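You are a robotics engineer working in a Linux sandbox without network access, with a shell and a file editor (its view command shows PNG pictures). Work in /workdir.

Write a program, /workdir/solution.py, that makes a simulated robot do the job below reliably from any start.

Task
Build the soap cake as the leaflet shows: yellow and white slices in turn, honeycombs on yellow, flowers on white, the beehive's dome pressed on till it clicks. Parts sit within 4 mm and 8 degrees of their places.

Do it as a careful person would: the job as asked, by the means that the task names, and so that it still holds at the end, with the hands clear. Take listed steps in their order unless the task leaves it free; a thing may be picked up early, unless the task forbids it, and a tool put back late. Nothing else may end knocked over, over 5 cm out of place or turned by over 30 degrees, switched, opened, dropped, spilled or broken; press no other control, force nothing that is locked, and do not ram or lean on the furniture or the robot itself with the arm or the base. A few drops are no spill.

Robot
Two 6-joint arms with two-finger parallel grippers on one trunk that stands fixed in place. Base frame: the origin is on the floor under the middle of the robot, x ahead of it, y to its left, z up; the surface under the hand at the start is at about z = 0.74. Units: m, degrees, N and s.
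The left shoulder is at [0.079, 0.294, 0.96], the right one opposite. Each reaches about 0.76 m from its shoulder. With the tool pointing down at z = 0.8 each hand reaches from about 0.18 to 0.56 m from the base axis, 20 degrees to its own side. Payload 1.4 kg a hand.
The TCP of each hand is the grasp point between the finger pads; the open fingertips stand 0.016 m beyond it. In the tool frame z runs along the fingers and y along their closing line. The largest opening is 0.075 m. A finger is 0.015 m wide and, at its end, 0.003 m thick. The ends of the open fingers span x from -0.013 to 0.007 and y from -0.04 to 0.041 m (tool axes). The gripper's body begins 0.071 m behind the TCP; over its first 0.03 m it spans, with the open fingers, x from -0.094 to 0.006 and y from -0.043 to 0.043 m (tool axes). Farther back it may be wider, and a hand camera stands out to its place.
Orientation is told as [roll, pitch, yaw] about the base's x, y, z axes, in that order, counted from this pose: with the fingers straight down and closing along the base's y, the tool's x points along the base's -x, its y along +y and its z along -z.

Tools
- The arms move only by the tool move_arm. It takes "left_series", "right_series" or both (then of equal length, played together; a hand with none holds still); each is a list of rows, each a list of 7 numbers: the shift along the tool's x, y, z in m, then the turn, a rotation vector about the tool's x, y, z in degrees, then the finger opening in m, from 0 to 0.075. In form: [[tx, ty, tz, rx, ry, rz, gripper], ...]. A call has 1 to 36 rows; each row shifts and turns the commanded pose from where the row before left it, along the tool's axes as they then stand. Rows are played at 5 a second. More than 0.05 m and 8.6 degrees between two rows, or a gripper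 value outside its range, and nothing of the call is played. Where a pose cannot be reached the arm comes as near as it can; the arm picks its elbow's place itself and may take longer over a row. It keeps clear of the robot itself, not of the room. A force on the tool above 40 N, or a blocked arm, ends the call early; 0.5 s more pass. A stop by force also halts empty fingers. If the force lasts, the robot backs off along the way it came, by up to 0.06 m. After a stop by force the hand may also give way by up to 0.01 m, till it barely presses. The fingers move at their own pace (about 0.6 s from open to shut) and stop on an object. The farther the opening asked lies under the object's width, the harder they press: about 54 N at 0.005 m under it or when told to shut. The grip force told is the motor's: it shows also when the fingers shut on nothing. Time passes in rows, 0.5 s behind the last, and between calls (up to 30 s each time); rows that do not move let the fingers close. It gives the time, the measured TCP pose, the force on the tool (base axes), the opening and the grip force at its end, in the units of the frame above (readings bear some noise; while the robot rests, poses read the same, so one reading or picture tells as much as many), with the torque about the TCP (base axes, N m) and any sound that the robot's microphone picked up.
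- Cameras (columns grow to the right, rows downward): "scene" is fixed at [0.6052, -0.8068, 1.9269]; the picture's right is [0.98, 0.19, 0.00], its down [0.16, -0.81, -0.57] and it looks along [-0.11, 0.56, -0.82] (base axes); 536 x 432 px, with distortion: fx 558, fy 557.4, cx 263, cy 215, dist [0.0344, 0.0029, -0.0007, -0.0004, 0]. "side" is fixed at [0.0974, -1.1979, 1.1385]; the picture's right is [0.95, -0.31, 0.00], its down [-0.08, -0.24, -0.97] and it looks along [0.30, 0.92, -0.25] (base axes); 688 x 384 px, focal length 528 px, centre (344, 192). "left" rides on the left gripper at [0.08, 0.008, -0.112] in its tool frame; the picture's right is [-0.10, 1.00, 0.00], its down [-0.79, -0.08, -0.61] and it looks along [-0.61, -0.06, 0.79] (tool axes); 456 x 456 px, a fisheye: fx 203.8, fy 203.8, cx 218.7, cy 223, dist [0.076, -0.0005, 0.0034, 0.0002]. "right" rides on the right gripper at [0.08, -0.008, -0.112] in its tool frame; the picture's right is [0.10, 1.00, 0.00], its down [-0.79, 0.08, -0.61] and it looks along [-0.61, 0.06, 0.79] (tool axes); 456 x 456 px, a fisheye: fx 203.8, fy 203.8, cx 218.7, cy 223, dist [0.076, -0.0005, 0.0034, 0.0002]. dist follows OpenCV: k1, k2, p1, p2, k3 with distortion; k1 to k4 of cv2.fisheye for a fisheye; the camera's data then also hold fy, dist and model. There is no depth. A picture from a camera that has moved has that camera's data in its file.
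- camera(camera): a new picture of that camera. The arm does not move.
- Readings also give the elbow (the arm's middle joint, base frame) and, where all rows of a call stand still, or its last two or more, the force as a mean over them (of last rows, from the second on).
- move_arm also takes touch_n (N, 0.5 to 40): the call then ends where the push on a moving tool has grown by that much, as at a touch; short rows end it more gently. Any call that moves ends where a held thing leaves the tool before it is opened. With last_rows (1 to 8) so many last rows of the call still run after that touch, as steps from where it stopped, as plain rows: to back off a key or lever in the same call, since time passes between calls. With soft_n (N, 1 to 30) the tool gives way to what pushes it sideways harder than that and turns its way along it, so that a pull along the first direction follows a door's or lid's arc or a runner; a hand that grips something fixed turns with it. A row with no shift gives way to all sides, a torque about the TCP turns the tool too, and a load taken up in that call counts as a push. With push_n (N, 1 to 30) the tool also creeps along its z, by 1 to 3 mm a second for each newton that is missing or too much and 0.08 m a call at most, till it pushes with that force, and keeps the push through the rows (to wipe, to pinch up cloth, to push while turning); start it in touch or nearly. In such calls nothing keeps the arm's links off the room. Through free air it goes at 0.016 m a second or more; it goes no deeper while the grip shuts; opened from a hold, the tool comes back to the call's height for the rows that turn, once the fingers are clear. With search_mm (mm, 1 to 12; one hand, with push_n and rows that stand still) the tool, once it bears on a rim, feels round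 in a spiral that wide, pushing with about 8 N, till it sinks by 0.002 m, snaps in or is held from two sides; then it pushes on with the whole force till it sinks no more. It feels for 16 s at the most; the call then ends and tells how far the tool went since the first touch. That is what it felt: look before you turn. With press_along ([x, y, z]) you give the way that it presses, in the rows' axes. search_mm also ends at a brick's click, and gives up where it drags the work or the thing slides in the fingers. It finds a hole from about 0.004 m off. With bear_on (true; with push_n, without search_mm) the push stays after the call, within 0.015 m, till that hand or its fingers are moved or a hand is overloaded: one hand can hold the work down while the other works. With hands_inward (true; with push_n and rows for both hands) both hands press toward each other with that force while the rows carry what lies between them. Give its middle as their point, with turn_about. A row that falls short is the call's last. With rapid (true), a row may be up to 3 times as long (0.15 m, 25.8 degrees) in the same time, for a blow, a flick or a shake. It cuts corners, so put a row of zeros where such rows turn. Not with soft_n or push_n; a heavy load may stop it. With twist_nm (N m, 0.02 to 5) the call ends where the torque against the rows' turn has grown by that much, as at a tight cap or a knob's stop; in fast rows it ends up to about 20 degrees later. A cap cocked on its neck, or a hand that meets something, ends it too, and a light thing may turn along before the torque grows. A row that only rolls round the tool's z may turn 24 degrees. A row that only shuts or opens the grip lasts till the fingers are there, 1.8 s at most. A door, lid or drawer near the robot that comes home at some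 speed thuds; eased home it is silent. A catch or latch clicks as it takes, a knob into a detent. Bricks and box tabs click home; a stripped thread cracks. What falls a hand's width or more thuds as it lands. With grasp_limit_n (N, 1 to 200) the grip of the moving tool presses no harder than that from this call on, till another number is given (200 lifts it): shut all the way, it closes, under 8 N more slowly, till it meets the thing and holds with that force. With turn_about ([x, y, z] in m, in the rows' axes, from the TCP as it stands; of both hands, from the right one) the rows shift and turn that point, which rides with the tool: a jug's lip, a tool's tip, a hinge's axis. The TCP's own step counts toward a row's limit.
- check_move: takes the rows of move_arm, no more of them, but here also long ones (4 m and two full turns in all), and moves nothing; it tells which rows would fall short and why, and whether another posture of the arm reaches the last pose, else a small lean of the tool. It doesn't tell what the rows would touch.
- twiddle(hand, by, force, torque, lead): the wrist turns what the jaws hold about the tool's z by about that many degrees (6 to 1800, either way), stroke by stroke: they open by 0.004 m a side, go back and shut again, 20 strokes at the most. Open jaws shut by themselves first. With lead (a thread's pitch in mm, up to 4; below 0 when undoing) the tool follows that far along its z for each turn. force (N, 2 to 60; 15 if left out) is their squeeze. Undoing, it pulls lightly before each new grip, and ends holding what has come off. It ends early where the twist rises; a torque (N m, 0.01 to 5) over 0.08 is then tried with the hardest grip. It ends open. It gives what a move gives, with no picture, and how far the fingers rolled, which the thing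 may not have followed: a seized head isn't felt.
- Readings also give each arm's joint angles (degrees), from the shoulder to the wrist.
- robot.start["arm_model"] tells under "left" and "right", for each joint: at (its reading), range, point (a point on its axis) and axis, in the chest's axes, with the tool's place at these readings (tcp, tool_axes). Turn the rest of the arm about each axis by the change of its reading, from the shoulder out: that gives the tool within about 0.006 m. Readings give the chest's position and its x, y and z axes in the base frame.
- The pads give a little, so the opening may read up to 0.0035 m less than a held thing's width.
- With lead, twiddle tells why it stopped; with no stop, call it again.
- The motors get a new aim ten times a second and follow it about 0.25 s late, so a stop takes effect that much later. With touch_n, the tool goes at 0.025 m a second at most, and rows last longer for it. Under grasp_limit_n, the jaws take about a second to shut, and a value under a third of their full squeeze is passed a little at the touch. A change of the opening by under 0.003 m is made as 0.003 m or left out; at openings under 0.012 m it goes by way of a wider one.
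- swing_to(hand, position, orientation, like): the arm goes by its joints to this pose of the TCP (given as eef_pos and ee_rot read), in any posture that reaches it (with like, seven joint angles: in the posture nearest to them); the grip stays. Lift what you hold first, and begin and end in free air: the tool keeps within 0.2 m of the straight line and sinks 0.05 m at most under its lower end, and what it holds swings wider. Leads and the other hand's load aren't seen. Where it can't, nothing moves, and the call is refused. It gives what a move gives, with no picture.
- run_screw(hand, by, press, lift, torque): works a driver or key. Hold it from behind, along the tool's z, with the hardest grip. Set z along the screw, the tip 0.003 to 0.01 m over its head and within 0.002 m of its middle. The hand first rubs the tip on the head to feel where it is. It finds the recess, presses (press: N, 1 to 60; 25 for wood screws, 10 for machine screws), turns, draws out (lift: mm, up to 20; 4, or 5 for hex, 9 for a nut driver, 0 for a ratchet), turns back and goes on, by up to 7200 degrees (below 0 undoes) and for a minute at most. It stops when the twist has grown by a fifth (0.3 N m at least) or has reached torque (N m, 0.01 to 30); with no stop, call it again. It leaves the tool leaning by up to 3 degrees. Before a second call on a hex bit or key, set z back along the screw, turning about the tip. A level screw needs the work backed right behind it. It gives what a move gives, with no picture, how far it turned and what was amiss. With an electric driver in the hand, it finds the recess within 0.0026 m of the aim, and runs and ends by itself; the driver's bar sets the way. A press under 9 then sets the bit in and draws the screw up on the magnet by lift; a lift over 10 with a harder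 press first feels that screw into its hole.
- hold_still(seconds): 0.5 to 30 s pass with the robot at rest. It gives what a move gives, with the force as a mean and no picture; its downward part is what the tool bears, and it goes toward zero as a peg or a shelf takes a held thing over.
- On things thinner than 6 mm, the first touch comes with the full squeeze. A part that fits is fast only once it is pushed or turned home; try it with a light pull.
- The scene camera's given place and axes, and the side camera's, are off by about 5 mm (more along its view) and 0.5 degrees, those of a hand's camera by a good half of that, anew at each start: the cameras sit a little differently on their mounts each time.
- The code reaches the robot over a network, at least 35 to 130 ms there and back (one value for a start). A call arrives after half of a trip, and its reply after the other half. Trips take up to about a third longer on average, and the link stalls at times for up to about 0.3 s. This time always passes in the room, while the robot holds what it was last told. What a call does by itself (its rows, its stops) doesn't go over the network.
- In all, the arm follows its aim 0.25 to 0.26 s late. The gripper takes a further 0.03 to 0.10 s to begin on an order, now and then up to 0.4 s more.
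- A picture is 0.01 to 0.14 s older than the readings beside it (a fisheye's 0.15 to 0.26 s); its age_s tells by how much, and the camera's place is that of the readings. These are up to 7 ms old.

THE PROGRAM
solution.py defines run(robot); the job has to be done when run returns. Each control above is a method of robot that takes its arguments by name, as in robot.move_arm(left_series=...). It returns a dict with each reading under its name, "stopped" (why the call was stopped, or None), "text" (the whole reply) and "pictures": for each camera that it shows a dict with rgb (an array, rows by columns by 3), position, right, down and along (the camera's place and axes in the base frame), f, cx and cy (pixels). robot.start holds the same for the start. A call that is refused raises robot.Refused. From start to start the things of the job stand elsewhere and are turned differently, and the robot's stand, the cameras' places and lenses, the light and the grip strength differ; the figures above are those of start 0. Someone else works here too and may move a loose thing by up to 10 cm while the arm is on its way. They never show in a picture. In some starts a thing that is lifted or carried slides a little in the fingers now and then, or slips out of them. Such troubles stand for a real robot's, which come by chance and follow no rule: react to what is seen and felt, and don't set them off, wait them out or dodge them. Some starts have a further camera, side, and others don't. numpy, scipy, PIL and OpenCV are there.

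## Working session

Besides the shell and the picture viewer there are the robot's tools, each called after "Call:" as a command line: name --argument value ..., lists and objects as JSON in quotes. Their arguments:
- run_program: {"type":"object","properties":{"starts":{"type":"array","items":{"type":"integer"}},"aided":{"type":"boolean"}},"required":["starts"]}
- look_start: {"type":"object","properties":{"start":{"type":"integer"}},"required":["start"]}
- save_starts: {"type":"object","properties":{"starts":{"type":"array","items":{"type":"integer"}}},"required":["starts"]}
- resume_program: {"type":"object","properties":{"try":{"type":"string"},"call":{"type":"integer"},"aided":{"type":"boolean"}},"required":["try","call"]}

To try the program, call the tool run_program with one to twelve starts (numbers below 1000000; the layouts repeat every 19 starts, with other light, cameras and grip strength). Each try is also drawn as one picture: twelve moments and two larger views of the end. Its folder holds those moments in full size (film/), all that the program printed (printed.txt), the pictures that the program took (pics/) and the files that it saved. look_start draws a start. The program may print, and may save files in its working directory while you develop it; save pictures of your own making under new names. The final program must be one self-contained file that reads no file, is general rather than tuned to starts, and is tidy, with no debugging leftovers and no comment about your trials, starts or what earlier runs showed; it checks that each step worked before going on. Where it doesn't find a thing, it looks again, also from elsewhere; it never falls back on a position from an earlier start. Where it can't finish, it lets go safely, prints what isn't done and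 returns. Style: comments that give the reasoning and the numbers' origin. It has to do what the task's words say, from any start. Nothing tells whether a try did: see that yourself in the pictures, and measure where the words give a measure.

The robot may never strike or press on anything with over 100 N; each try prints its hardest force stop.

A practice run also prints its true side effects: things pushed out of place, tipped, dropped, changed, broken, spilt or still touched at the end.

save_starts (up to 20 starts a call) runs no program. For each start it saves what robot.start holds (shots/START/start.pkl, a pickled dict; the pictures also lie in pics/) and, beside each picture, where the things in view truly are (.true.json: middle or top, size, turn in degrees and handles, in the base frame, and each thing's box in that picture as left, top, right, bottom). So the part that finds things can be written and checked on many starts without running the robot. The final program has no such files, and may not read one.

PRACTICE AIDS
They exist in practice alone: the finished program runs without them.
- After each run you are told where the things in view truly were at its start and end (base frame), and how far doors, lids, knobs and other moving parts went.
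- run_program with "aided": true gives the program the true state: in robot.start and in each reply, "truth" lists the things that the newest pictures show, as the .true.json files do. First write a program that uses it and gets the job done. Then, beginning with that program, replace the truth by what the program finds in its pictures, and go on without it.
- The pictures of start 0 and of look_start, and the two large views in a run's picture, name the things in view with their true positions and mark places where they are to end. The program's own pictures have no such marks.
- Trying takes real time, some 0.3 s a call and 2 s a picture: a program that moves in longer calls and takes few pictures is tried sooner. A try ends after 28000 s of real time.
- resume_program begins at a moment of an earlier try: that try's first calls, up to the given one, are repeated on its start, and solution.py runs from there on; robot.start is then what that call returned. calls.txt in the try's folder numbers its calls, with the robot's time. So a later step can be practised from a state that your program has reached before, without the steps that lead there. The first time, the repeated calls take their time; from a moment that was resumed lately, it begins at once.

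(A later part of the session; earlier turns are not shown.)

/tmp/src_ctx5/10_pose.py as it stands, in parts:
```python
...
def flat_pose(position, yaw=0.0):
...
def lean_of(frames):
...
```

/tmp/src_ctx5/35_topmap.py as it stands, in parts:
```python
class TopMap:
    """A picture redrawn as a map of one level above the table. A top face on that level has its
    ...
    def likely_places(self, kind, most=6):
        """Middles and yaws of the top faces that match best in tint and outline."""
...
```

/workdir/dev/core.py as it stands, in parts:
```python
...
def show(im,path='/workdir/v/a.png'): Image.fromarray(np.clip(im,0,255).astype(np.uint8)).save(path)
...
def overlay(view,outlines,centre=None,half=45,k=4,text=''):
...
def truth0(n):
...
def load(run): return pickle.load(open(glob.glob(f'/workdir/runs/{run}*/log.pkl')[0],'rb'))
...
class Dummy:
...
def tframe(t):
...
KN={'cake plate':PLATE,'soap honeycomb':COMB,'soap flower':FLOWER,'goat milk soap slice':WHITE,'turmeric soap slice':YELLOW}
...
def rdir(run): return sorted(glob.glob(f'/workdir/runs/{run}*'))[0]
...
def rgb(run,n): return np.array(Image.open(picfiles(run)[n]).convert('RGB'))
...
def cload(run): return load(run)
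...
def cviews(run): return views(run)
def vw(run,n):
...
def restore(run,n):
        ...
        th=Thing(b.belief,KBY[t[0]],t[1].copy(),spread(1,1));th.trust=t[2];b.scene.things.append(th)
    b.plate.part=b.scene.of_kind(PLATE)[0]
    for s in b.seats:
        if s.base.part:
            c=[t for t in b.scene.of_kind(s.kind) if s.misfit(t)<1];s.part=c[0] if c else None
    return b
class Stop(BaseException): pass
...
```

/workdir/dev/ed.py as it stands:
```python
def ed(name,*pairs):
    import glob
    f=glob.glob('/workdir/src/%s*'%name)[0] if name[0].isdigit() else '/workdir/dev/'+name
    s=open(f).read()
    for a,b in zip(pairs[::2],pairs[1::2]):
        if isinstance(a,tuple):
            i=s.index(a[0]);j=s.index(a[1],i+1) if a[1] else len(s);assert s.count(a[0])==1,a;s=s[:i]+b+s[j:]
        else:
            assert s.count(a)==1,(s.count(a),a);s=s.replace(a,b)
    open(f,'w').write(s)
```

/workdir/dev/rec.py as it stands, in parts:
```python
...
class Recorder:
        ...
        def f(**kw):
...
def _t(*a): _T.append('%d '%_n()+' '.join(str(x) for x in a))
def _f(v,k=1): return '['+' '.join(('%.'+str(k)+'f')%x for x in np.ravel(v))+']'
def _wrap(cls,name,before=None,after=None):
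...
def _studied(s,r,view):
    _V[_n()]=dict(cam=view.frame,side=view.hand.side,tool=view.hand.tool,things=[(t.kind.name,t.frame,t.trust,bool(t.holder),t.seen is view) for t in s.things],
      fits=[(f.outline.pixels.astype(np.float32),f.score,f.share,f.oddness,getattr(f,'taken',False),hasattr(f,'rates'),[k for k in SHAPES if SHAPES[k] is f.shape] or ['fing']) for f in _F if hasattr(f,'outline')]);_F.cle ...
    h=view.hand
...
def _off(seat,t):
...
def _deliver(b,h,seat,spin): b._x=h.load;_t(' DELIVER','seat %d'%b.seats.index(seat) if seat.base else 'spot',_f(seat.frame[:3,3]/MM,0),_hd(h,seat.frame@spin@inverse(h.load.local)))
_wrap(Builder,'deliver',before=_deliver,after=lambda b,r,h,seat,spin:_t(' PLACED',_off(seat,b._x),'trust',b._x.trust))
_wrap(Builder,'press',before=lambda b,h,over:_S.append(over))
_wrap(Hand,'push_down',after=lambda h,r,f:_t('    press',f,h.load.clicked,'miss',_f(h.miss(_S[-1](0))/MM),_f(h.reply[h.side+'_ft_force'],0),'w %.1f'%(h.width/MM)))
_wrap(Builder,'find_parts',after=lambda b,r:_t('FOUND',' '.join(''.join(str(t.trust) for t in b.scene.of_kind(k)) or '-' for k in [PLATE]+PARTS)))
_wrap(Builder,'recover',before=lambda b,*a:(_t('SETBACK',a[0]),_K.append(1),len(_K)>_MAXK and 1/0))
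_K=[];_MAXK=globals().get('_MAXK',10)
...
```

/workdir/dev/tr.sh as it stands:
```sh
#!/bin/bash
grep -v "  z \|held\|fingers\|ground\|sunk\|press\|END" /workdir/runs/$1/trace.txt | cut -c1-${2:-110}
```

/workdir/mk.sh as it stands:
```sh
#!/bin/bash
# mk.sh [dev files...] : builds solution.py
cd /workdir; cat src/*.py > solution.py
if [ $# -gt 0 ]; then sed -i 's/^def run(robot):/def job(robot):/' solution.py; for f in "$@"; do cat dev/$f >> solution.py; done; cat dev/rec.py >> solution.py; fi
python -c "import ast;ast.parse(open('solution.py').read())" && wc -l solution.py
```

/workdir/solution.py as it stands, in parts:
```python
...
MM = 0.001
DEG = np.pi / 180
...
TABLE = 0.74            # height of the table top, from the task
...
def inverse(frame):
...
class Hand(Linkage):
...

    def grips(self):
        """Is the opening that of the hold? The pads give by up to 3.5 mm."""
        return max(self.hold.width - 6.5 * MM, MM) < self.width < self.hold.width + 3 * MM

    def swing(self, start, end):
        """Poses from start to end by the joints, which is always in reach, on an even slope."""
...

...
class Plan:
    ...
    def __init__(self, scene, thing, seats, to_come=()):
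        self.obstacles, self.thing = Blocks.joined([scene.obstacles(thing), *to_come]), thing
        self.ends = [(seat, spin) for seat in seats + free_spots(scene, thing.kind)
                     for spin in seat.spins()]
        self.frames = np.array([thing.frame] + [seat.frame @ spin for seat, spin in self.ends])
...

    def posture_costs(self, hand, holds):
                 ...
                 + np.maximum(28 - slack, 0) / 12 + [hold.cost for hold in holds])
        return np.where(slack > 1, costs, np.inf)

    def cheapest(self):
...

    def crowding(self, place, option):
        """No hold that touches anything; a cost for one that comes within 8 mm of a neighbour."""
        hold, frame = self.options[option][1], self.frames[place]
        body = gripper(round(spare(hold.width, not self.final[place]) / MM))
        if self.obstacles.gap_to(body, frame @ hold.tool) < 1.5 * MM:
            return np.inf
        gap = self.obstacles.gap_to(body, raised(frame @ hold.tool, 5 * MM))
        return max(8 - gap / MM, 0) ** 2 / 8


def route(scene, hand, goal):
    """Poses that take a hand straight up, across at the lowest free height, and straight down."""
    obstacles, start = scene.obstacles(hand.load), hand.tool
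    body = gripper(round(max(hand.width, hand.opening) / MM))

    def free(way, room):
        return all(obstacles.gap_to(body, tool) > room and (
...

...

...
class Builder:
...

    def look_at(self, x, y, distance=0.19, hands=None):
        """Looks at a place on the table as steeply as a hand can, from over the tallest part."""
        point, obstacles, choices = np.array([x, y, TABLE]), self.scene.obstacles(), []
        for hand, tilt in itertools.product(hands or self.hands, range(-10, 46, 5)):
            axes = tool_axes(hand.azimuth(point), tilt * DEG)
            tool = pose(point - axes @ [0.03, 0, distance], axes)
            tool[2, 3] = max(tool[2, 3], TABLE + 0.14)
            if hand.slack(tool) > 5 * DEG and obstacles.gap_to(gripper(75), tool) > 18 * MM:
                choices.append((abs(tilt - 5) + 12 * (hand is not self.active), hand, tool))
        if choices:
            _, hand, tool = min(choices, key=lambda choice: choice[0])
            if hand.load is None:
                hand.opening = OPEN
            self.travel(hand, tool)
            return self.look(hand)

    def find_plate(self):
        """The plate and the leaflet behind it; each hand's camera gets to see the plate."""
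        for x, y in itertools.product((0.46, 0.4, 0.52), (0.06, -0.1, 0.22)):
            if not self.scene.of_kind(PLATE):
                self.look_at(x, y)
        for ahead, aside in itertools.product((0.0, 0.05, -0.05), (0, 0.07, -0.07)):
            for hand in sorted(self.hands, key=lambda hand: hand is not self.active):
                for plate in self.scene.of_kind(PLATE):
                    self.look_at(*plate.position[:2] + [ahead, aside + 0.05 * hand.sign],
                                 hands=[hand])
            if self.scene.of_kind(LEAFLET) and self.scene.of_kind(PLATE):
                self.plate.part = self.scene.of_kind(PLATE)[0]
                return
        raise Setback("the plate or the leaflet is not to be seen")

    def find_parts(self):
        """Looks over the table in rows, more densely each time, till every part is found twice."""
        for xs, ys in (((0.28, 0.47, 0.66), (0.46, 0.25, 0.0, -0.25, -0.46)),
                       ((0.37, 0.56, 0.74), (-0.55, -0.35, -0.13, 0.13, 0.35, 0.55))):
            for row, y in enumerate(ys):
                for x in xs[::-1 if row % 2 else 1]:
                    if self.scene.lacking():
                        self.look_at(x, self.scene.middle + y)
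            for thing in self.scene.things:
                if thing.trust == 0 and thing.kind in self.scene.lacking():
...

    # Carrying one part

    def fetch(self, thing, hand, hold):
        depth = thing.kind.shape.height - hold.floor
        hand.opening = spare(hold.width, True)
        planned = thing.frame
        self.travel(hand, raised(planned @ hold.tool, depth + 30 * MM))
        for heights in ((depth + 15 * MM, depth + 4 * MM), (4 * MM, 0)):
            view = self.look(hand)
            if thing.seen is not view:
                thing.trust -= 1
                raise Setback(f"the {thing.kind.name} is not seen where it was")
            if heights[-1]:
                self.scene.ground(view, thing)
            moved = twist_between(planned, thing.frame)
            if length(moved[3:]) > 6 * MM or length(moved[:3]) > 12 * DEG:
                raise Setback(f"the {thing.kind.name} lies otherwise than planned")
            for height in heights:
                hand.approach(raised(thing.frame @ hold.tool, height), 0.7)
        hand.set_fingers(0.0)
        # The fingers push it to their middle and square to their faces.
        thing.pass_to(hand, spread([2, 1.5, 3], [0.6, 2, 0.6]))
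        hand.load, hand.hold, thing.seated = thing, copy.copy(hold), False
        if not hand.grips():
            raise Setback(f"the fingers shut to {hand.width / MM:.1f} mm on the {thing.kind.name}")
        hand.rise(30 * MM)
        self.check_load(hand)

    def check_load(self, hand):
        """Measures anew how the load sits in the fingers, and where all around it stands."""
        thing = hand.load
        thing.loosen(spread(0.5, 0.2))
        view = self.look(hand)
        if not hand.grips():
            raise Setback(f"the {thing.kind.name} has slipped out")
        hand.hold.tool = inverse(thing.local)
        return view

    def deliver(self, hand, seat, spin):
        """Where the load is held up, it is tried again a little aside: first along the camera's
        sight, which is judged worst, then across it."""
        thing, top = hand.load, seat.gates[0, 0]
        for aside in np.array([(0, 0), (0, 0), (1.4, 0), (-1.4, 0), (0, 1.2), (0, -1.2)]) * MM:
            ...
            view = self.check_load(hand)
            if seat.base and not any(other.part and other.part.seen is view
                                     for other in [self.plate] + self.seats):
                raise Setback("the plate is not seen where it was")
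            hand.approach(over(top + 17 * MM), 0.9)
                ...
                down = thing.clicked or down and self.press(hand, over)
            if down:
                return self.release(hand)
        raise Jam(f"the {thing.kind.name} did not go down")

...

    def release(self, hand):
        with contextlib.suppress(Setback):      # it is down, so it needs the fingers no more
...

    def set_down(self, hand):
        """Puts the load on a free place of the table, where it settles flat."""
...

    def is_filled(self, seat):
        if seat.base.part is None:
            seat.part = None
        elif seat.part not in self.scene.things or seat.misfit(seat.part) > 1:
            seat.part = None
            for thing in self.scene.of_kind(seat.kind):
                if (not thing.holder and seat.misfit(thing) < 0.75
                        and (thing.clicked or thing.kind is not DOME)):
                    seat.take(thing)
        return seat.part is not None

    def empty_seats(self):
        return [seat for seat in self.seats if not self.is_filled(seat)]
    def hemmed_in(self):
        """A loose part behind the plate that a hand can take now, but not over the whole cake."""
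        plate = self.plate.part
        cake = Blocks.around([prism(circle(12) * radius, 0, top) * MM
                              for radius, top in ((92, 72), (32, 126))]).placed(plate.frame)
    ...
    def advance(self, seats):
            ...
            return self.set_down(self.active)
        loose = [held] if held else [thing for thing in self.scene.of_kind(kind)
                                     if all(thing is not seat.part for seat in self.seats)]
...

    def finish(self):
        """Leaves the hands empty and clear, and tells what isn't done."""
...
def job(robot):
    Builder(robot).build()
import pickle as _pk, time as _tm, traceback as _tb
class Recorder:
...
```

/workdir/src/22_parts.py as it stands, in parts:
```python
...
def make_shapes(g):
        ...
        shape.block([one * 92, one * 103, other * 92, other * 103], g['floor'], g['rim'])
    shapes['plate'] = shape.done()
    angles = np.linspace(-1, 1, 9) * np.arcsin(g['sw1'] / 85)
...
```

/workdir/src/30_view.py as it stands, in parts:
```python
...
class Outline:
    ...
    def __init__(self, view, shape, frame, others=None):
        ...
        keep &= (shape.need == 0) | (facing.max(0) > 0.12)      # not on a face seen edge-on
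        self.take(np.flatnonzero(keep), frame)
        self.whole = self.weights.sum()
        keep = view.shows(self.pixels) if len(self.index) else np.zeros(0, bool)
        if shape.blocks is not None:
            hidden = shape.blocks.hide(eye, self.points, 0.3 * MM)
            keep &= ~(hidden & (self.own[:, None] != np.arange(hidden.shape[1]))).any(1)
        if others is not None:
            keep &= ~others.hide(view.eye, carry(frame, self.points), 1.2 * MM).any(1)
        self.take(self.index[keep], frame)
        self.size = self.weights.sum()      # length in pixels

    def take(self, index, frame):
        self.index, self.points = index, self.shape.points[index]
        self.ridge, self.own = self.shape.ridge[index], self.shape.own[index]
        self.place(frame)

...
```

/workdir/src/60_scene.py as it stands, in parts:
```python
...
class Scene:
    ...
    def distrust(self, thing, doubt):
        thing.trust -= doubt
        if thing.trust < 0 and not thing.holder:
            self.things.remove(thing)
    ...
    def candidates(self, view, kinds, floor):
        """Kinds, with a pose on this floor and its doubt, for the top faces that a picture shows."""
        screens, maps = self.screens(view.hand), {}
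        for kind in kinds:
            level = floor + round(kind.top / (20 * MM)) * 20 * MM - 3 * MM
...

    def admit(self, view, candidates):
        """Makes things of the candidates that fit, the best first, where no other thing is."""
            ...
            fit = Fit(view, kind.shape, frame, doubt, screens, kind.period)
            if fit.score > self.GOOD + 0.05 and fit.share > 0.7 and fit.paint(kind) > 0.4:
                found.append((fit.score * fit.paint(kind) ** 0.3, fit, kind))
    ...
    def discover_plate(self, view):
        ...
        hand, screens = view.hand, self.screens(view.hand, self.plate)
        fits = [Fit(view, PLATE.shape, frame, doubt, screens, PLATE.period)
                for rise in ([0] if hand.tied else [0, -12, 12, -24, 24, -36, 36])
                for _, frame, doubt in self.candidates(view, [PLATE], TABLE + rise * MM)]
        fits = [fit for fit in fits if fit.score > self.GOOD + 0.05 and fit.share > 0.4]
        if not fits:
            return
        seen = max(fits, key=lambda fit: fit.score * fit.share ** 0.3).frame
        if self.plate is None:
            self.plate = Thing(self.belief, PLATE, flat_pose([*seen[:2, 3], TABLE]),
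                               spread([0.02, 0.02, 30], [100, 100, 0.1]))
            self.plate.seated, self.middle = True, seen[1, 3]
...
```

```bash
cd /workdir/dev && python - <<'E'
from ed import ed
ed('70',
"        self.obstacles, self.thing = Blocks.joined([scene.obstacles(thing), *to_come]), thing\n",
"        self.obstacles, self.thing = Blocks.joined([scene.obstacles(thing), *to_come]), thing\n        self.mishaps = scene.mishaps\n",
"        return np.where(slack > 1, costs, np.inf)\n",
'''        for failed in (tool for other, tool in self.mishaps if other is hand):
            turned = length(length(tools[..., :3, :3] - failed[:3, :3])) / np.sqrt(2)
            apart = length(tools[..., :2, 3] - failed[:2, 3])
            costs += 2.5 * np.exp(-(turned / (25 * DEG)) ** 2 - (apart / (25 * MM)) ** 2)
        return np.where(slack > 1, costs, np.inf)
''',
("    def crowding(self","def route("),
'''    def crowding(self, place, option):
        """No hold that touches anything; a cost for one that comes within 8 mm of a neighbour, or
        from which the camera doesn't see the part on the way down."""
        (hand, hold), frame, kind = self.options[option], self.frames[place], self.thing.kind
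        body, tool = gripper(round(spare(hold.width, not self.final[place]) / MM)), frame @ hold.tool
        if self.obstacles.gap_to(body, tool) < 1.5 * MM:
            return np.inf
        cost = max(8 - self.obstacles.gap_to(body, raised(tool, 5 * MM)) / MM, 0) ** 2 / 8
        rim = carry(frame, np.c_[kind.rim, np.full(len(kind.rim), kind.top / 2)])
        for height in [] if self.final[place] else [4 * MM, 30 * MM]:
            eye = raised(tool @ hand.mount, kind.shape.height - hold.floor + height)[:3, 3]
            cost += 6 * self.obstacles.hide(eye, rim, 2 * MM).any(1).mean() ** 2
        return cost


''')
ed('80',
("    def look_at(self","    # Carrying one part"),
'''    def look_at(self, x, y, distance=0.19, hands=None):
        """Looks at a place on the table as steeply as a hand can, from over the tallest part."""
        point, obstacles, choices = np.array([x, y, TABLE]), self.scene.obstacles(), []
        for more, hand, tilt in itertools.product((0, 30, 60), hands or self.hands, range(-10, 46, 5)):
            axes = tool_axes(hand.azimuth(point), tilt * DEG)
            tool = pose(point - axes @ [0.03, 0, distance + more * MM], axes)
            tool[2, 3] = max(tool[2, 3], TABLE + 0.14)
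            if hand.slack(tool) > 5 * DEG:
                choices.append((abs(tilt - 5) + 12 * (hand is not self.active) + more, hand, tool))
        for _, hand, tool in sorted(choices, key=lambda choice: choice[0]):
            if obstacles.gap_to(gripper(75), tool) > 18 * MM:
                if hand.load is None:
                    hand.opening = OPEN
                self.travel(hand, tool)
                return self.look(hand)

    def hands_in_turn(self):
        return sorted(self.hands, key=lambda hand: hand is not self.active)

    def knows_plate(self):
        scene = self.scene
        return scene.leaflet and scene.plate.trust > 0 and all(hand.tied for hand in self.hands)

    def find_plate(self):
        """The plate and the leaflet behind it. Both cameras see the plate, which ties the arms."""
        scene = self.scene
        for x, y in itertools.product((0.46, 0.4, 0.52), (0.06, -0.1, 0.22)):
            if scene.plate is None or scene.plate.trust < 0:
                self.look_at(x, y)
        for ahead, aside in itertools.product((0.0, 0.05, -0.05), (0, 0.07, -0.07)):
            for hand in self.hands_in_turn() if scene.plate else []:
                self.look_at(*scene.plate.position[:2] + [ahead, aside + 0.05 * hand.sign],
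                             hands=[hand])
            if self.knows_plate():
                self.plate.part = scene.plate
                return
        raise Setback("the plate or the leaflet is not to be seen")

    def confirm_parts(self):
        for thing in list(self.scene.things):
            if thing.trust == 0 and thing.kind in self.scene.lacking():
                self.look_at(*thing.position[:2], 0.15)

    def search_cake(self):
        """A part that fell over the plate may lie on it, on the slices or even on its seat."""
        scene, plate = self.scene, self.scene.plate.position
        for hand in self.hands_in_turn():
            view = scene.lacking() and self.look_at(*plate[:2], hands=[hand])
            if view:
                found = [entry for height in (14, 54.4)
                         for entry in scene.candidates(view, scene.lacking(), TABLE + height * MM)
                         if length(entry[1][:2, 3] - plate[:2]) < 85 * MM]
                found += [(seat.kind, seat.frame, spread([3, 3, 20], 2)) for seat in self.empty_seats()
                          if seat.base.part and seat.kind in scene.lacking()]
                scene.admit(view, found, 0.4)

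    def find_parts(self):
        """Looks for what is lacking till it is seen twice: first round where things have fallen or
        were moved from, then over the table in rows, more densely each time."""
        scene = self.scene
        while scene.losses:
            place = scene.losses.pop()[:2]
            for offset in [(0, 0), (0.02, 0.02), *circle(4) * 0.09]:
                if scene.lacking():
                    self.look_at(*place + offset, 0.17)
                if np.any(offset) and length(place - scene.plate.position[:2]) < 0.13:
                    self.search_cake()
                    break
        for xs, ys in (((0.28, 0.47, 0.66), (0.46, 0.25, 0.0, -0.25, -0.46)),
                       ((0.37, 0.56, 0.74), (-0.55, -0.35, -0.13, 0.13, 0.35, 0.55))):
            self.confirm_parts()
            for row, y in enumerate(ys):
                for x in xs[::-1 if row % 2 else 1]:
                    if scene.lacking():
                        self.look_at(x, scene.middle + y)
        self.search_cake()
        self.confirm_parts()
        scene.losses.clear()

''',
("    def fetch(self","    def deliver("),
'''    def fetch(self, thing, hand, hold):
        """Takes a part, unless it proves to lie otherwise than was planned for."""
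        depth = thing.kind.shape.height - hold.floor
        hand.opening = spare(hold.width, True)
        planned = thing.frame
        self.travel(hand, raised(planned @ hold.tool, depth + 30 * MM))
        for heights in ((depth + 15 * MM, depth + 4 * MM), (4 * MM, 0)):
            view = self.look(hand)
            if thing.seen is not view:
                self.scene.distrust(thing, 2)
                raise Setback(f"the {thing.kind.name} is not seen where it was")
            if heights[-1]:
                self.scene.ground(view, thing)
            moved = twist_between(planned, thing.frame)
            if length(moved[3:]) > 6 * MM or length(moved[:3]) > 12 * DEG:
                return
            for height in heights:
                hand.approach(raised(thing.frame @ hold.tool, height), 0.7)
        hand.hold = copy.copy(hold)
        hand.set_fingers(0.0)
        if not max(hold.width - 6.5 * MM, MM) < hand.width < hold.width + 3 * MM:
            thing.loosen(self.scene.SHOVE)      # the pads give by up to 3.5 mm, so it isn't held so
            raise Setback(f"the fingers shut to {hand.width / MM:.1f} mm on the {thing.kind.name}")
        # The fingers push it to their middle and square to their faces.
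        thing.pass_to(hand, spread([2, 1.5, 3], [0.6, 2, 0.6]))
        hand.load, thing.seated = thing, False
        hand.rise(30 * MM)
        self.check_load(hand)

    def check_load(self, hand):
        """Measures anew how the load sits in the fingers, and where all around it stands."""
        thing, plate = hand.load, self.scene.plate.position
        thing.loosen(spread(0.5, 0.2))
        view = self.look(hand)
        if not hand.grips():
            raise Setback(f"the {thing.kind.name} has slipped out")
        hand.hold.tool = inverse(thing.local)
        if length(self.scene.plate.position - plate) > 8 * MM:
            raise Setback("the plate has moved")
        return view

''',
'''            if seat.base and not any(other.part and other.part.seen is view
                                     for other in [self.plate] + self.seats):
''','''            if seat.base and not any(other.seen is view for other in self.scene.cake()):
                self.scene.plate.trust = -1
''',
'''            if down:
                return self.release(hand)
''','''            if down or not seat.base:       # on the table, what holds it up will carry it
                return self.release(hand, seat)
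''',
("    def release(self","    def set_down("),
'''    def release(self, hand, seat=None):
        """A part that went down all the way is on its seat, unless the pictures show otherwise."""
        with contextlib.suppress(Setback):      # it is down, so it needs the fingers no more
            self.check_load(hand)
        thing, hand.load = hand.load, None
        thing.pass_to(None, spread(2, [1, 1, 2]))
        if seat and seat.base and seat.misfit(thing) < 1.5:
            seat.take(thing)
        hand.set_fingers(spare(hand.hold.width, False))
        hand.rise(thing.kind.shape.height - hand.hold.floor + 25 * MM)
        self.look(hand)

''',
("    def is_filled(","    def empty_seats("),
'''    def is_filled(self, seat):
        part, base = seat.part, seat.base.part
        if part and not (base and part in self.scene.things and seat.misfit(part) < 1):
            seat.part, part.seated = None, False
        for thing in self.scene.of_kind(seat.kind):
            if (base and not seat.part and not thing.holder and seat.misfit(thing) < 0.75
                    and (thing.clicked or thing.kind is not DOME)):
                seat.take(thing)
        return seat.part is not None

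''',
"        plate = self.plate.part\n        cake","        plate = self.scene.plate\n        cake",
("        loose = [held] if held","    def finish("),
'''        loose = [held] if held else [thing for thing in self.scene.of_kind(kind) if not thing.seated]
        if not loose:
            return self.find_parts()
        self.shift(loose, seats)

    def shift(self, things, seats):
        """Makes the first carry of the cheapest plan. It is planned anew for the hold as it came."""
        plan = min((Plan(self.scene, thing, seats) for thing in things), key=lambda plan: plan.cost)
        thing = plan.thing
        if plan.cost < np.inf and not thing.holder:
            self.fetch(thing, plan.hand, plan.hold)
            if not thing.holder:
                return
            plan = Plan(self.scene, thing, seats)
        if plan.cost < np.inf:
            return self.deliver(plan.hand, plan.seat, plan.spin)
        if not thing.holder:        # a closer look may show that it is in reach after all
            nearest = min(self.hands, key=lambda hand: length(hand.base[:3, 3] - thing.position))
            view = self.look_at(*thing.position[:2] + np.random.normal(0, 0.01, 2), 0.12, [nearest])
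            if view and thing.seen is view:
                self.scene.ground(view, thing)
        raise Jam(f"no hold takes the {thing.kind.name} to its place")

    def recover(self, setback):
        """Gets the hand clear, and rid of a load that can't go on as it is."""
        print(setback)
        scene, hand = self.scene, self.active
        scene.mishaps.append((hand, hand.tool))
        if hand.load and hand.load.clicked:     # lifting it would pull the whole hive out
            self.release(hand)
        if hand.load and not hand.grips():
            scene.things.remove(hand.load)
            scene.losses.append(hand.load.position)
            hand.load = None
        if hand.load is None and hand.opening == 0:
            hand.set_fingers(spare(hand.hold.width, True))
        hand.rise(30 * MM)
        if hand.load and (isinstance(setback, Jam) or not self.knows_plate()):
            self.set_down(hand)

    def step(self):
        """Does the next thing that is needed; tells when the cake is found to be complete."""
        held = self.active.load
        if not held and not (self.plate.part and self.knows_plate()):
            self.find_plate()
            self.find_parts()
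        if not held and self.scene.losses:      # what has gone may now lie in the way
            self.find_parts()
        empty = self.empty_seats()
        thing = None if held or self.hive.part else self.hemmed_in()
        if thing:
            self.shift([thing], free_spots(self.scene, thing.kind))
            return False
        if empty:
            kind = min((seat.kind for seat in empty), key=PARTS.index)
            self.advance([seat for seat in empty if seat.kind is kind])
            return False
        for hand in self.hands_in_turn():
            self.look_at(*self.scene.plate.position[:2], hands=[hand])
        return not self.empty_seats()

    def build(self):
        """Steps on till the cake is complete, or 16 steps in a row have brought it no further."""
        for hand in self.hands:
            hand.restart()
            hand.follow(hand.swing(hand.tool, hand.drawn_in(hand.sign * 20 * DEG)))
        setback, fewest, idle = None, len(self.seats), 0
        while idle < 16:
            try:
                if setback:
                    self.recover(setback)
                setback = None
                if self.step():
                    break
            except (Setback, self.robot.Refused, ValueError, cv2.error) as error:
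                setback = error     # the last two: a picture that couldn't be worked out
            empty = len(self.empty_seats())
            fewest, idle = min(fewest, empty), 0 if empty < fewest else idle + 1

''',
"    Builder(robot).build()\n",'''    builder = Builder(robot)
    try:
        builder.build()
    finally:
        builder.finish()
''')
ed('80',"view = self.look_at(*thing.position[:2] + np.random.normal(0, 0.01, 2), 0.12, [nearest])","view = self.look_at(*thing.position[:2], 0.12, [nearest])")
ed('60',"    def admit(self, view, candidates):","    def admit(self, view, candidates, share=0.7):","fit.share > 0.7 and fit.paint(kind) > 0.4","fit.share > share and fit.paint(kind) > 0.4",
"        if thing.trust < 0 and not thing.holder:","        if thing.trust < 0 and not thing.holder and thing in self.things:")
ed('50',('    def grips(self):','    def swing('),'''    def grips(self):
        return self.width > 1.5 * MM

''')
ed('rec.py',"_wrap(Builder,'recover',before=lambda b,*a:(_t('SETBACK',a[0]),","_wrap(Scene,'unsettle',before=lambda s,t,h:_t('   unsettle',t.kind.name,_f(t.position/MM,0),'held' if t.holder else 'seated' if t.seated else ''))\n_wrap(Scene,'distrust',after=lambda s,r,t,d:d and _t('  distrust',t.kind.name,_f(t.position/MM,0),d,'->',t.trust))\n_wrap(Scene,'discover_plate',after=lambda s,r,v:_t('PLATE',v.hand.side,v.hand.tied,s.plate and (_f(s.plate.position/MM),s.plate.trust)))\n_wrap(Builder,'recover',before=lambda b,*a:(_t('SETBACK',a[0],'' if isinstance(a[0],Setback) else ''.join(_tb.format_exception(a[0]))),",
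"_wrap(Builder,'deliver',before=_deliver,after=lambda b,r,h,seat,spin:_t(' PLACED',_off(seat,b._x),'trust',b._x.trust))","_wrap(Builder,'deliver',before=_deliver,after=lambda b,r,h,seat,spin:_t(' PLACED',_off(seat,b._x),'trust',b._x.trust))\n_wrap(Seat,'take',before=lambda s,t:_t('   take',_off(s,t)))",
"if hasattr(f,'outline')]","if f.outline is not None]")
ed('core.py',"b.plate.part=b.scene.of_kind(PLATE)[0]","b.plate.part=b.scene.plate=b.scene.of_kind(PLATE)[0];b.scene.plate.seated=True;b.scene.leaflet=b.scene.of_kind(LEAFLET)[0];b.scene.middle=b.scene.plate.position[1]",
"s.part=c[0] if c else None","s.part=c[0] if c else None\n            if c: c[0].seated=True")
E
sed -i 's/END"/END\\|take\\|unsettle"/' tr.sh; cd .. && ./mk.sh && python -m pyflakes solution.py 2>/dev/null | head; cat > dev/r1.py <<'E'
from core import *
def sreplay(run,upto,verbose=True):
    log=cload(run);sc=Scene(Dummy(log[0][2]));H={h.side:h for h in sc.hands}
    for n,(name,kw,r) in enumerate(log[:upto]):
        if name=='camera':
            h=H[kw['camera']];p={**r['pictures'][h.side],'rgb':rgb(run,n)};h.take_reading(h.told_camera(p)@inverse(h.told_mount));v=View(p,h);t=time.time();sc.study(v)
            if verbose: print(n,h.side[0],h.tied,sc.plate and (sc.plate.position/MM,sc.plate.trust),bool(sc.leaflet),' '.join(''.join(str(t.trust) for t in sc.of_kind(k)) or '-' for k in PARTS),'%.1fs'%(time.time()-t))
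        elif n and 'left_eef_pos' in r:
            for h in H.values(): h.take_reply(r)
            if any(r[s+'_width']<.07 for s in H): break
    return sc
if __name__=='__main__':
    run=sys.argv[1];sc=sreplay(run,int(sys.argv[2]));T=truth0(int(run.split('start')[1])%19);E=[]
    for t in T:
        if t['name'] in KN:
            F=tframe(t);c=sc.of_kind(KN[t['name']])
            if c: b=min(c,key=lambda b:length(b.position-F[:3,3]));E.append((b.position-F[:3,3])/MM)
    print(np.array(E).round(1).tolist())
E
cd dev; (python r1.py 015_start18 30 > /tmp/o1 2>&1 & python r1.py 015_start7 70 > /tmp/o2 2>&1; wait); cat /tmp/o1 /tmp/o2
```

```text
1950 solution.py
6 l True (array([483.08,  52.9 , 740.  ]), 2) True 0 - - - 0 - 00 00 7.5s
8 l True (array([484.48,  52.19, 740.  ]), 3) True 10 - - - 0 - 11 00 1.1s
11 r True (array([481.97,  51.14, 739.99]), 2) True 100 0 - - 1 - 120 110 6.4s
15 r True (array([484.13,  50.38, 739.99]), 3) True 101 0 - - 2 - 131 210 1.0s
17 r True (array([482.65,  50.7 , 739.99]), 4) True 101 0 - - 3 0 1410 3200 0.8s
19 r True (array([482.51,  51.43, 739.99]), 4) True 102 0 - - 4 0 1420 4300 1.0s
22 l True (array([481.95,  51.94, 739.99]), 4) True 212 00 - - 4 0 2420 4300 1.2s
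24 l True (array([480.18,  52.08, 739.99]), 4) True 2120 100 - - 4 0 2420 4300 0.6s
26 l True (array([479.15,  52.69, 739.99]), 4) True 3120 2010 - - 4 0 2420 4300 0.7s
28 l True (array([479.04,  52.93, 740.  ]), 4) True 3220 2110 - - 4 0 2420 4300 0.6s
[[-9.0, 2.9, 0.5], [-13.5, 2.8, 2.4], [-8.4, 4.7, -0.8], [-16.0, 5.2, 3.3], [-12.5, 3.4, 0.3], [-8.4, 1.7, 2.1], [-10.1, 3.2, -0.5], [-8.8, 4.2, -1.1], [-8.1, 3.5, 1.0], [-8.9, 3.8, -0.5], [-8.6, 2.8, -1.9], [-7.8, 4.4, 3.6], [-10.0, 1.4, -3.1], [-10.1, 2.7, -0.4], [-9.1, 6.3, 1.0], [-12.2, 4.9, 2.6]]
6 l True (array([499.35, -43.89, 740.  ]), 2) True 0 00 - - 00 - 00 00 6.6s
9 r True (array([488.48, -53.32, 740.  ]), 2) True 000 00 - 0 1 - 1100 0100 6.3s
11 r True (array([490.4 , -55.48, 740.  ]), 3) True 000 00 - 1 2 - 2211 0210 0.7s
14 l True (array([490.68, -54.85, 740.  ]), 4) True 100 01 - 1 2 - 3311 0210 0.7s
16 l True (array([490.41, -54.54, 740.  ]), 4) True 111 01 - 1 2 - 3311 0210 0.5s
18 l True (array([489.58, -54.08, 740.  ]), 4) True 2120 110 - 1 2 - 3311 0210 0.7s
20 l True (array([489.59, -53.91, 740.01]), 4) True 2120 2210 - 1 2 - 3311 0210 0.7s
22 l True (array([489.77, -53.82, 740.  ]), 4) True 3120 3311 - 1 2 - 3311 0210 0.7s
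24 l True (array([489.35, -54.24, 740.  ]), 4) True 4231 4421 - 1 2 - 3311 0210 0.5s
26 l True (array([489.36, -54.41, 740.  ]), 4) True 4342 4421 - 1 2 - 3311 0210 0.2s
28 l True (array([489.63, -53.4 , 740.  ]), 4) True 4442 4421 - 1 2 - 4411 0210 0.4s
30 l True (array([489.72, -53.42, 740.  ]), 4) True 4442 4421 - 1 2 - 4421 0210 0.5s
32 l True (array([489.55, -53.4 , 740.  ]), 4) True 4442 4421 - 1 3 - 4431 0310 0.6s
35 r True (array([489.13, -56.13, 740.01]), 4) True 4442 4421 - 2 4 - 4441 0411 0.3s
37 r True (array([488.38, -55.69, 740.01]), 4) True 4442 4421 - 3 4 0 4442 0422 0.3s
39 r True (array([487.81, -55.62, 740.01]), 4) True 4442 4421 - 3 4 0 4443 1432 0.2s
41 r True (array([487.01, -55.93, 740.01]), 4) True 4442 4421 - 3 4 0 4444 2442 0.2s
43 r True (array([486.6 , -56.44, 740.02]), 4) True 4442 4421 - 3 4 1 4444 2442 0.1s
45 r True (array([486.51, -56.77, 740.02]), 4) True 4442 4421 - 4 4 2 4444 2443 0.1s
47 r True (array([486.49, -56.95, 740.02]), 4) True 4442 4421 - 4 4 3 4444 2443 0.1s
49 r True (array([486.36, -56.92, 740.02]), 4) True 4442 4421 - 4 4 4 4444 2444 0.1s
51 r True (array([486.29, -57.02, 740.02]), 4) True 4442 4421 - 4 4 4 4444 2444 0.1s
53 r True (array([486.16, -57.3 , 740.02]), 4) True 4442 4421 - 4 4 4 4444 2444 0.1s
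55 r True (array([486.16, -56.74, 740.02]), 4) True 4442 4421 - 4 4 4 4444 2444 0.1s
57 r True (array([486.  , -57.07, 740.02]), 4) True 4442 4421 - 4 4 4 4444 3444 0.1s
59 r True (array([485.93, -57.26, 740.02]), 4) True 4442 4421 - 4 4 4 4444 4444 0.2s
61 r True (array([486.83, -56.46, 740.03]), 4) True 4442 4421 - 4 4 4 4444 4444 0.3s
63 r True (array([486.71, -56.46, 740.03]), 4) True 4442 4421 - 4 4 4 4444 4444 0.1s
66 l True (array([486.75, -56.61, 740.03]), 4) True 4442 4422 - 4 4 4 4444 4444 0.3s
68 l True (array([486.55, -56.69, 740.03]), 4) True 4442 4422 - 4 4 4 4444 4444 0.5s
[[-3.4, -11.7, 0.5], [-3.7, -6.6, -0.2], [6.9, -11.2, 1.6], [-9.2, -6.8, -0.6], [7.0, -8.1, 1.3], [0.5, -6.7, 0.5], [-8.7, -10.1, -1.4], [0.4, -14.0, 1.3], [5.0, -15.4, 2.0], [1.8, -11.5, 1.3], [-7.1, -13.4, -0.4], [3.8, -11.0, 1.3], [-10.4, -16.8, 0.7], [-10.1, -12.6, -0.6], [1.9, -9.0, 0.6], [-4.9, -8.5, -0.3]]
```

```bash
cd /workdir/dev && python - <<'E'
from core import *
for k in (0,4,6,7,9,14):
    r='015_start%d'%k;V=cviews(r);print(k,[ (n,t[2]) for n in sorted(V) for t in V[n]['things'] if t[0]=='hive base'][:3],[l.strip() for l in open(rdir(r)+'/trace.txt') if 'FOUND' in l][0])
r='015_start7';V=cviews(r)
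for n in sorted(V)[:16]:
    v=vw(r,n);P=np.array([.702,.262,.74]);d=length(P-v.eye)
    if d>.36: continue
    sc=Blocks.joined([gripper(75,False).blocks.placed(v.info['tool'])]);m=TopMap(v,TABLE+.06,0,sc);L=list(m.likely_places(HIVE))
    f=Fit(v,HIVE.shape,flat_pose(P),spread([3,3,.1],[8,8,3]),sc,0)
    print(n,round(d,3),v.eye,[(p/MM).round() for p,_ in L],'%.2f share %.2f'%(f.score,f.share),f.outline and f.paint(HIVE))
E
```

```text
0 [(6, 0), (8, 1), (11, 1)] 41 FOUND 4 4421 4442 4 2 4 4 4231 4441
4 [(6, 0), (8, 1), (11, 2)] 46 FOUND 4 4211 4334 4 3 4 2 4332 3424
6 [(22, 0), (24, 1), (26, 2)] 49 FOUND 4 3443 4332 4 4 3 4 4412 4421
7 [(20, 0), (22, 1), (24, 1)] 82 FOUND 4 4444 4444 2 4 4 4 444 4444
9 [(11, 0), (14, 1), (16, 1)] 46 FOUND 4 4344 4431 1 2 3 3 4422 4232
14 [(14, 0), (16, 0), (18, 0)] 76 FOUND 4 4444 4441 4 4 4 4 4441 4444
20 0.356 [0.47 0.39 0.98] [array([705., 278., 800.]), array([727., 272., 800.]), array([683., 284., 800.]), array([711., 256., 800.]), array([689., 262., 800.]), array([699., 300., 800.])] 0.70 share 0.69 0.9999647
22 0.33 [0.47 0.25 0.97] [array([700., 274., 800.]), array([722., 280., 800.]), array([706., 296., 800.]), array([684., 290., 800.]), array([716., 258., 800.])] 0.61 share 0.66 0.9978658
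```

```bash
cd /workdir/dev && python - <<'E'
from ed import ed
ed('30',("        self.take(np.flatnonzero(keep), frame)","        if others is not None:"),
'''        if shape.blocks is not None:
            hidden = shape.blocks.hide(eye, shape.points[keep], 0.3 * MM)
            keep[keep] = ~(hidden & (shape.own[keep, None] != np.arange(hidden.shape[1]))).any(1)
        self.take(np.flatnonzero(keep), frame)
        self.whole = self.weights.sum()
        keep = view.shows(self.pixels) if len(self.index) else np.zeros(0, bool)
''',"        self.ridge, self.own = self.shape.ridge[index], self.shape.own[index]\n","        self.ridge = self.shape.ridge[index]\n")
E
(for k in 7 9 0; do python r1.py 015_start$k 90 | tail -2 | head -1; done > /tmp/o1 2>&1 & for k in 14 4 6; do python r1.py 015_start$k 90 | tail -2 | head -1; done > /tmp/o2 2>&1; wait); cat /tmp/o1 /tmp/o2; cat > p4.py <<'E'
from core import *
# plan for the hidden flower of start 0 and the far comb of start 9
for run,kind,xy in (('015_start0',FLOWER,(.2,.02)),('015_start9',COMB,(.758,-.317))):
    n=max(cviews(run));b=restore(run,n);t=min(b.scene.of_kind(kind),key=lambda t:length(t.position[:2]-xy));t0=time.time()
    p=Plan(b.scene,t,[s for s in b.empty_seats() if s.kind is kind]);print(t.position,p.cost,time.time()-t0)
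    if p.cost<99: T=t.frame@p.hold.tool;print(p.hand.side,(T@p.hand.mount)[:3,3],np.arctan2(-T[0,1],T[1,1])/DEG,180-lean_of(T)/DEG,p.hold.cost)
E
python p4.py
```

```text
82 l True (array([486.75, -56.37, 740.03]), 4) True 4444 4444 4 4 4 4 4444 4444 0.1s
46 l True (array([496.5 ,  21.97, 740.  ]), 4) True 4342 4431 3 - - 1 210 10 0.2s
41 r True (array([487.33,  58.54, 739.99]), 4) True 4421 4442 4 2 4 4 4111 4442 0.1s
76 l True (array([470.57, -54.45, 739.99]), 4) True 4444 4441 4 4 4 4 4442 4444 0.1s
46 l True (array([508.68, -48.57, 740.  ]), 4) True 4221 4334 4 2 4 2 4322 2423 0.0s
49 r True (array([468.69, -34.76, 740.  ]), 4) True 4444 4443 4 4 3 4 4422 4441 0.1s
[0.2  0.02 0.74] 6.589851754468368 0.39028096199035645
left [0.16 0.05 0.89] -22.551829357956805 17.30805412841852 0.0
[ 0.77 -0.3   0.74] 32.1208397112786 0.0785377025604248
right [ 0.62 -0.31  0.76] 1.765370424827822 54.5456435549375 7.0
```

```bash
cd /workdir/dev && cat > r2.py <<'E'
from r1 import *
old=Scene.follow
def follow(s,view,thing):
    f=s.fit(view,thing);d=old(s,view,thing)
    if d: print('    miss',thing.kind.name,(thing.position/MM).round(),'d %d score %.2f share %.2f odd %.0f paint %.2f best %.2f'%(d,f.score,f.share,f.oddness,f.paint(thing.kind),max(map(f.paint,PARTS))),'dist %.2f'%length(thing.position-view.eye))
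    return d
Scene.follow=follow
o2=Scene.unsettle
Scene.unsettle=lambda s,t,h:(print('    unsettle',t.kind.name,(t.position/MM).round()),o2(s,t,h))
sreplay(sys.argv[1],int(sys.argv[2]))
E
python r2.py 015_start9 47 | cut -c1-130
```

```text
6 l True (array([495.99,  12.78, 740.  ]), 2) True 00 0 - - - 0 00 00 6.2s
8 l True (array([497.45,  15.1 , 740.  ]), 3) True 10 1 - - - 0 00 00 0.7s
11 r False (array([497.45,  15.1 , 740.  ]), 3) True 10 1 - - - 0 00 00 4.1s
14 l True (array([498.47,  14.54, 740.  ]), 3) True 100 10 0 - - 0 00 00 0.8s
16 l True (array([495.68,  19.06, 740.  ]), 3) True 201 110 0 - - 0 00 00 0.6s
18 l True (array([495.31,  18.99, 740.  ]), 3) True 211 1110 0 - - 0 00 00 0.5s
20 l True (array([497.58,  22.82, 740.  ]), 4) True 321 2111 0 - - 0 00 00 0.6s
    unsettle hive base [314. 270. 741.]
22 l True (array([497.99,  22.79, 740.  ]), 4) True 422 3221 1 - - 0 00 00 0.6s
24 l True (array([497.89,  22.96, 740.  ]), 4) True 4230 3321 2 - - 0 00 00 0.4s
26 l True (array([496.82,  22.62, 740.  ]), 4) True 4231 3321 2 - - 0 00 00 0.2s
28 l True (array([496.17,  21.72, 740.  ]), 4) True 4231 4321 2 - - 0 100 00 0.3s
30 l True (array([496.43,  22.13, 740.  ]), 4) True 4331 4321 2 - - 1 210 10 0.7s
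33 r False (array([496.43,  22.13, 740.  ]), 4) True 4331 4321 2 - - 1 210 10 3.9s
35 r False (array([496.43,  22.13, 740.  ]), 4) True 4331 4321 2 - - 1 210 10 3.5s
37 r False (array([496.43,  22.13, 740.  ]), 4) True 4331 4321 2 - - 1 210 10 3.8s
39 r False (array([496.43,  22.13, 740.  ]), 4) True 4331 4321 2 - - 1 210 10 3.2s
41 r False (array([496.43,  22.13, 740.  ]), 4) True 4331 4321 2 - - 1 210 10 3.5s
43 r False (array([496.43,  22.13, 740.  ]), 4) True 4331 4321 2 - - 1 210 10 2.4s
    unsettle hive base [315. 268. 744.]
46 l True (array([496.5 ,  21.97, 740.  ]), 4) True 4342 4431 3 - - 1 210 10 0.2s
```

```bash
cd /workdir/dev && cat > r3.py <<'E'
from r1 import *
run,n=sys.argv[1],int(sys.argv[2])
sc=sreplay(run,n,False);log=cload(run);h=[h for h in sc.hands if h.side==log[n][1]['camera']][0]
p={**log[n][2]['pictures'][h.side],'rgb':rgb(run,n)};h.take_reading(h.told_camera(p)@inverse(h.told_mount));v=View(p,h);sc.match_fingers(v)
S=sc.screens(h,sc.plate);O=[]
for rise in [0,-12,12,-24,24,-36,36]:
    for _,fr,d in sc.candidates(v,[PLATE],TABLE+rise*MM):
        f=Fit(v,PLATE.shape,fr,d,S,PLATE.period);print(rise,(fr[:3,3]/MM).round(),'%.2f %.2f'%(f.score,f.share),(f.frame[:3,3]/MM).round(),round(lean_of(f.frame)/DEG,1));O.append((f.score,f.outline))
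O.sort(key=lambda o:-o[0]);show(overlay(v,[O[0][1]],None,k=2))
E
python r3.py 015_start9 11
```

```text
0 [457. 157. 740.] 0.13 0.89 [462. 160. 738.] 0.4
0 [630. 102. 740.] 0.14 0.81 [632. 108. 738.] 1.2
-12 [489. 190. 728.] 0.18 0.74 [491. 194. 725.] 2.2
-12 [600. 144. 728.] 0.18 0.79 [603. 146. 726.] 2.4
12 [473. -16. 752.] 0.51 1.00 [483.  -6. 736.] 2.0
12 [465. 150. 752.] 0.14 0.84 [473. 159. 748.] 1.2
-24 [493. 201. 716.] 0.17 0.76 [493. 199. 718.] 1.8
-24 [605. 155. 716.] 0.19 0.78 [607. 157. 713.] 1.0
24 [473. -17. 764.] 0.37 1.00 [472. -18. 769.] 0.7
24 [471. 163. 764.] 0.16 0.86 [470. 166. 762.] 1.3
-36 [458. 210. 704.] 0.17 0.89 [464. 215. 701.] 0.4
-36 [611. 164. 704.] 0.19 0.78 [613. 166. 703.] 0.9
36 [469. -20. 776.] 0.38 1.00 [472. -18. 769.] 0.7
36 [463. 153. 776.] 0.15 0.90 [470. 160. 769.] 0.2
```

View /workdir/v/a.png

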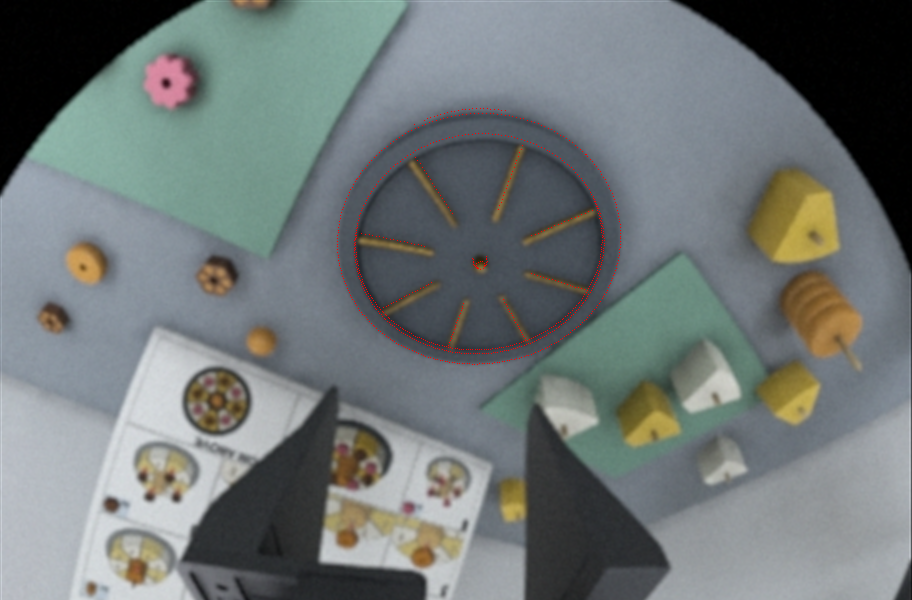

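```bash
cd /workdir/dev && python - <<'E'
from ed import ed
ed('60',"        screens, maps = self.screens(view.hand), {}\n","        screens, maps = self.screens(view.hand, self.plate if PLATE in kinds else None), {}\n",
("        fits = [Fit(view, PLATE.shape, frame","        if self.plate is None:"),
'''        fits = [Fit(view, PLATE.shape, frame, doubt, screens, PLATE.period)
                for rise in ([0] if hand.tied else range(-36, 37, 12))
                for _, frame, doubt in self.candidates(view, [PLATE], TABLE + rise * MM)]
        fits = [Fit(view, PLATE.shape, fit.frame, spread(3, 4), screens, PLATE.period)
                for fit in sorted(fits, key=lambda fit: -fit.score)[:4]]
        fits = [fit for fit in fits if fit.score > self.GOOD and fit.share > 0.4]
        if not fits:
            return
        seen = max(fits, key=lambda fit: fit.score * fit.share ** 0.3).frame
''')
E
cat > r4.py <<'E'
from r1 import *
# plate discovery on the first plate view of each hand, all logged runs
old=Scene.discover_plate
def dp(s,v):
    F=[];oi=Fit.__init__
    def ini(f,*a,**k): oi(f,*a,**k);F.append(f)
    Fit.__init__=ini;old(s,v);Fit.__init__=oi
    F=[f for f in F if f.shape is PLATE.shape];print(v.hand.side[0],v.hand.tied,' '.join('%.2f'%f.score for f in F[-5:]),end=' | ')
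    if all(h.tied for h in s.hands): raise Stop()
Scene.discover_plate=dp
for run in sys.argv[1:]:
    print(run,end=' ')
    try: sreplay(run,30,False)
    except Stop: pass
    print()
E
(python r4.py 015_start{0,1,4,6,7} 013_start{2,3} > /tmp/o1 2>&1 & python r4.py 015_start{9,14,18} 014_start{0,12,7} 013_start12 > /tmp/o2 2>&1; wait); cat /tmp/o1 /tmp/o2
```

```text
015_start0 l True 0.73 0.73 0.73 0.73 0.73 | r True 0.78 0.78 0.78 0.78 0.78 | 
015_start1 l True 0.74 0.74 0.74 0.74 0.74 | Traceback (most recent call last):
  File "/workdir/dev/r4.py", line 13, in <module>
    try: sreplay(run,30,False)
         ~~~~~~~^^^^^^^^^^^^^^
  File "/workdir/dev/r1.py", line 6, in sreplay
    h=H[kw['camera']];p={**r['pictures'][h.side],'rgb':rgb(run,n)};h.take_reading(h.told_camera(p)@inverse(h.told_mount));v=View(p,h);t=time.time();sc.study(v)
                                                       ~~~^^^^^^^
  File "/workdir/dev/core.py", line 53, in rgb
    def rgb(run,n): return np.array(Image.open(picfiles(run)[n]).convert('RGB'))
                                               ~~~~~~~~~~~~~^^^
KeyError: 9
015_start9 l True 0.78 0.78 0.78 0.60 0.78 | r True 0.72 0.55 0.49 0.72 0.72 | 
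015_start14 l True 0.80 0.80 0.80 0.80 0.80 | r True 0.71 0.71 0.71 0.71 0.71 | 
015_start18 l True 0.44 0.43 0.61 0.61 0.61 | r True 0.79 0.61 0.44 0.27 0.79 | 
014_start0 l True 0.73 0.73 0.73 0.73 0.73 | r True 0.79 0.79 0.79 0.48 0.79 | 
014_start12 l True 0.71 0.71 0.53 0.71 0.71 | r True 0.74 0.74 0.73 0.73 0.74 | 
014_start7 l True 0.69 0.69 0.29 0.69 0.69 | r True 0.78 0.78 0.78 0.60 0.78 | 
013_start12 l True 0.72 0.72 0.72 0.72 0.72 | r True 0.73 0.73 0.56 0.73 0.73 | 
```

```bash
cd /workdir && sed -i "s/shapes\['plate'\] = shape.done()/shapes['plate'] = shape.done(0.88)/" src/22_parts.py && ./mk.sh x_none.py
```

```text
2021 solution.py
```

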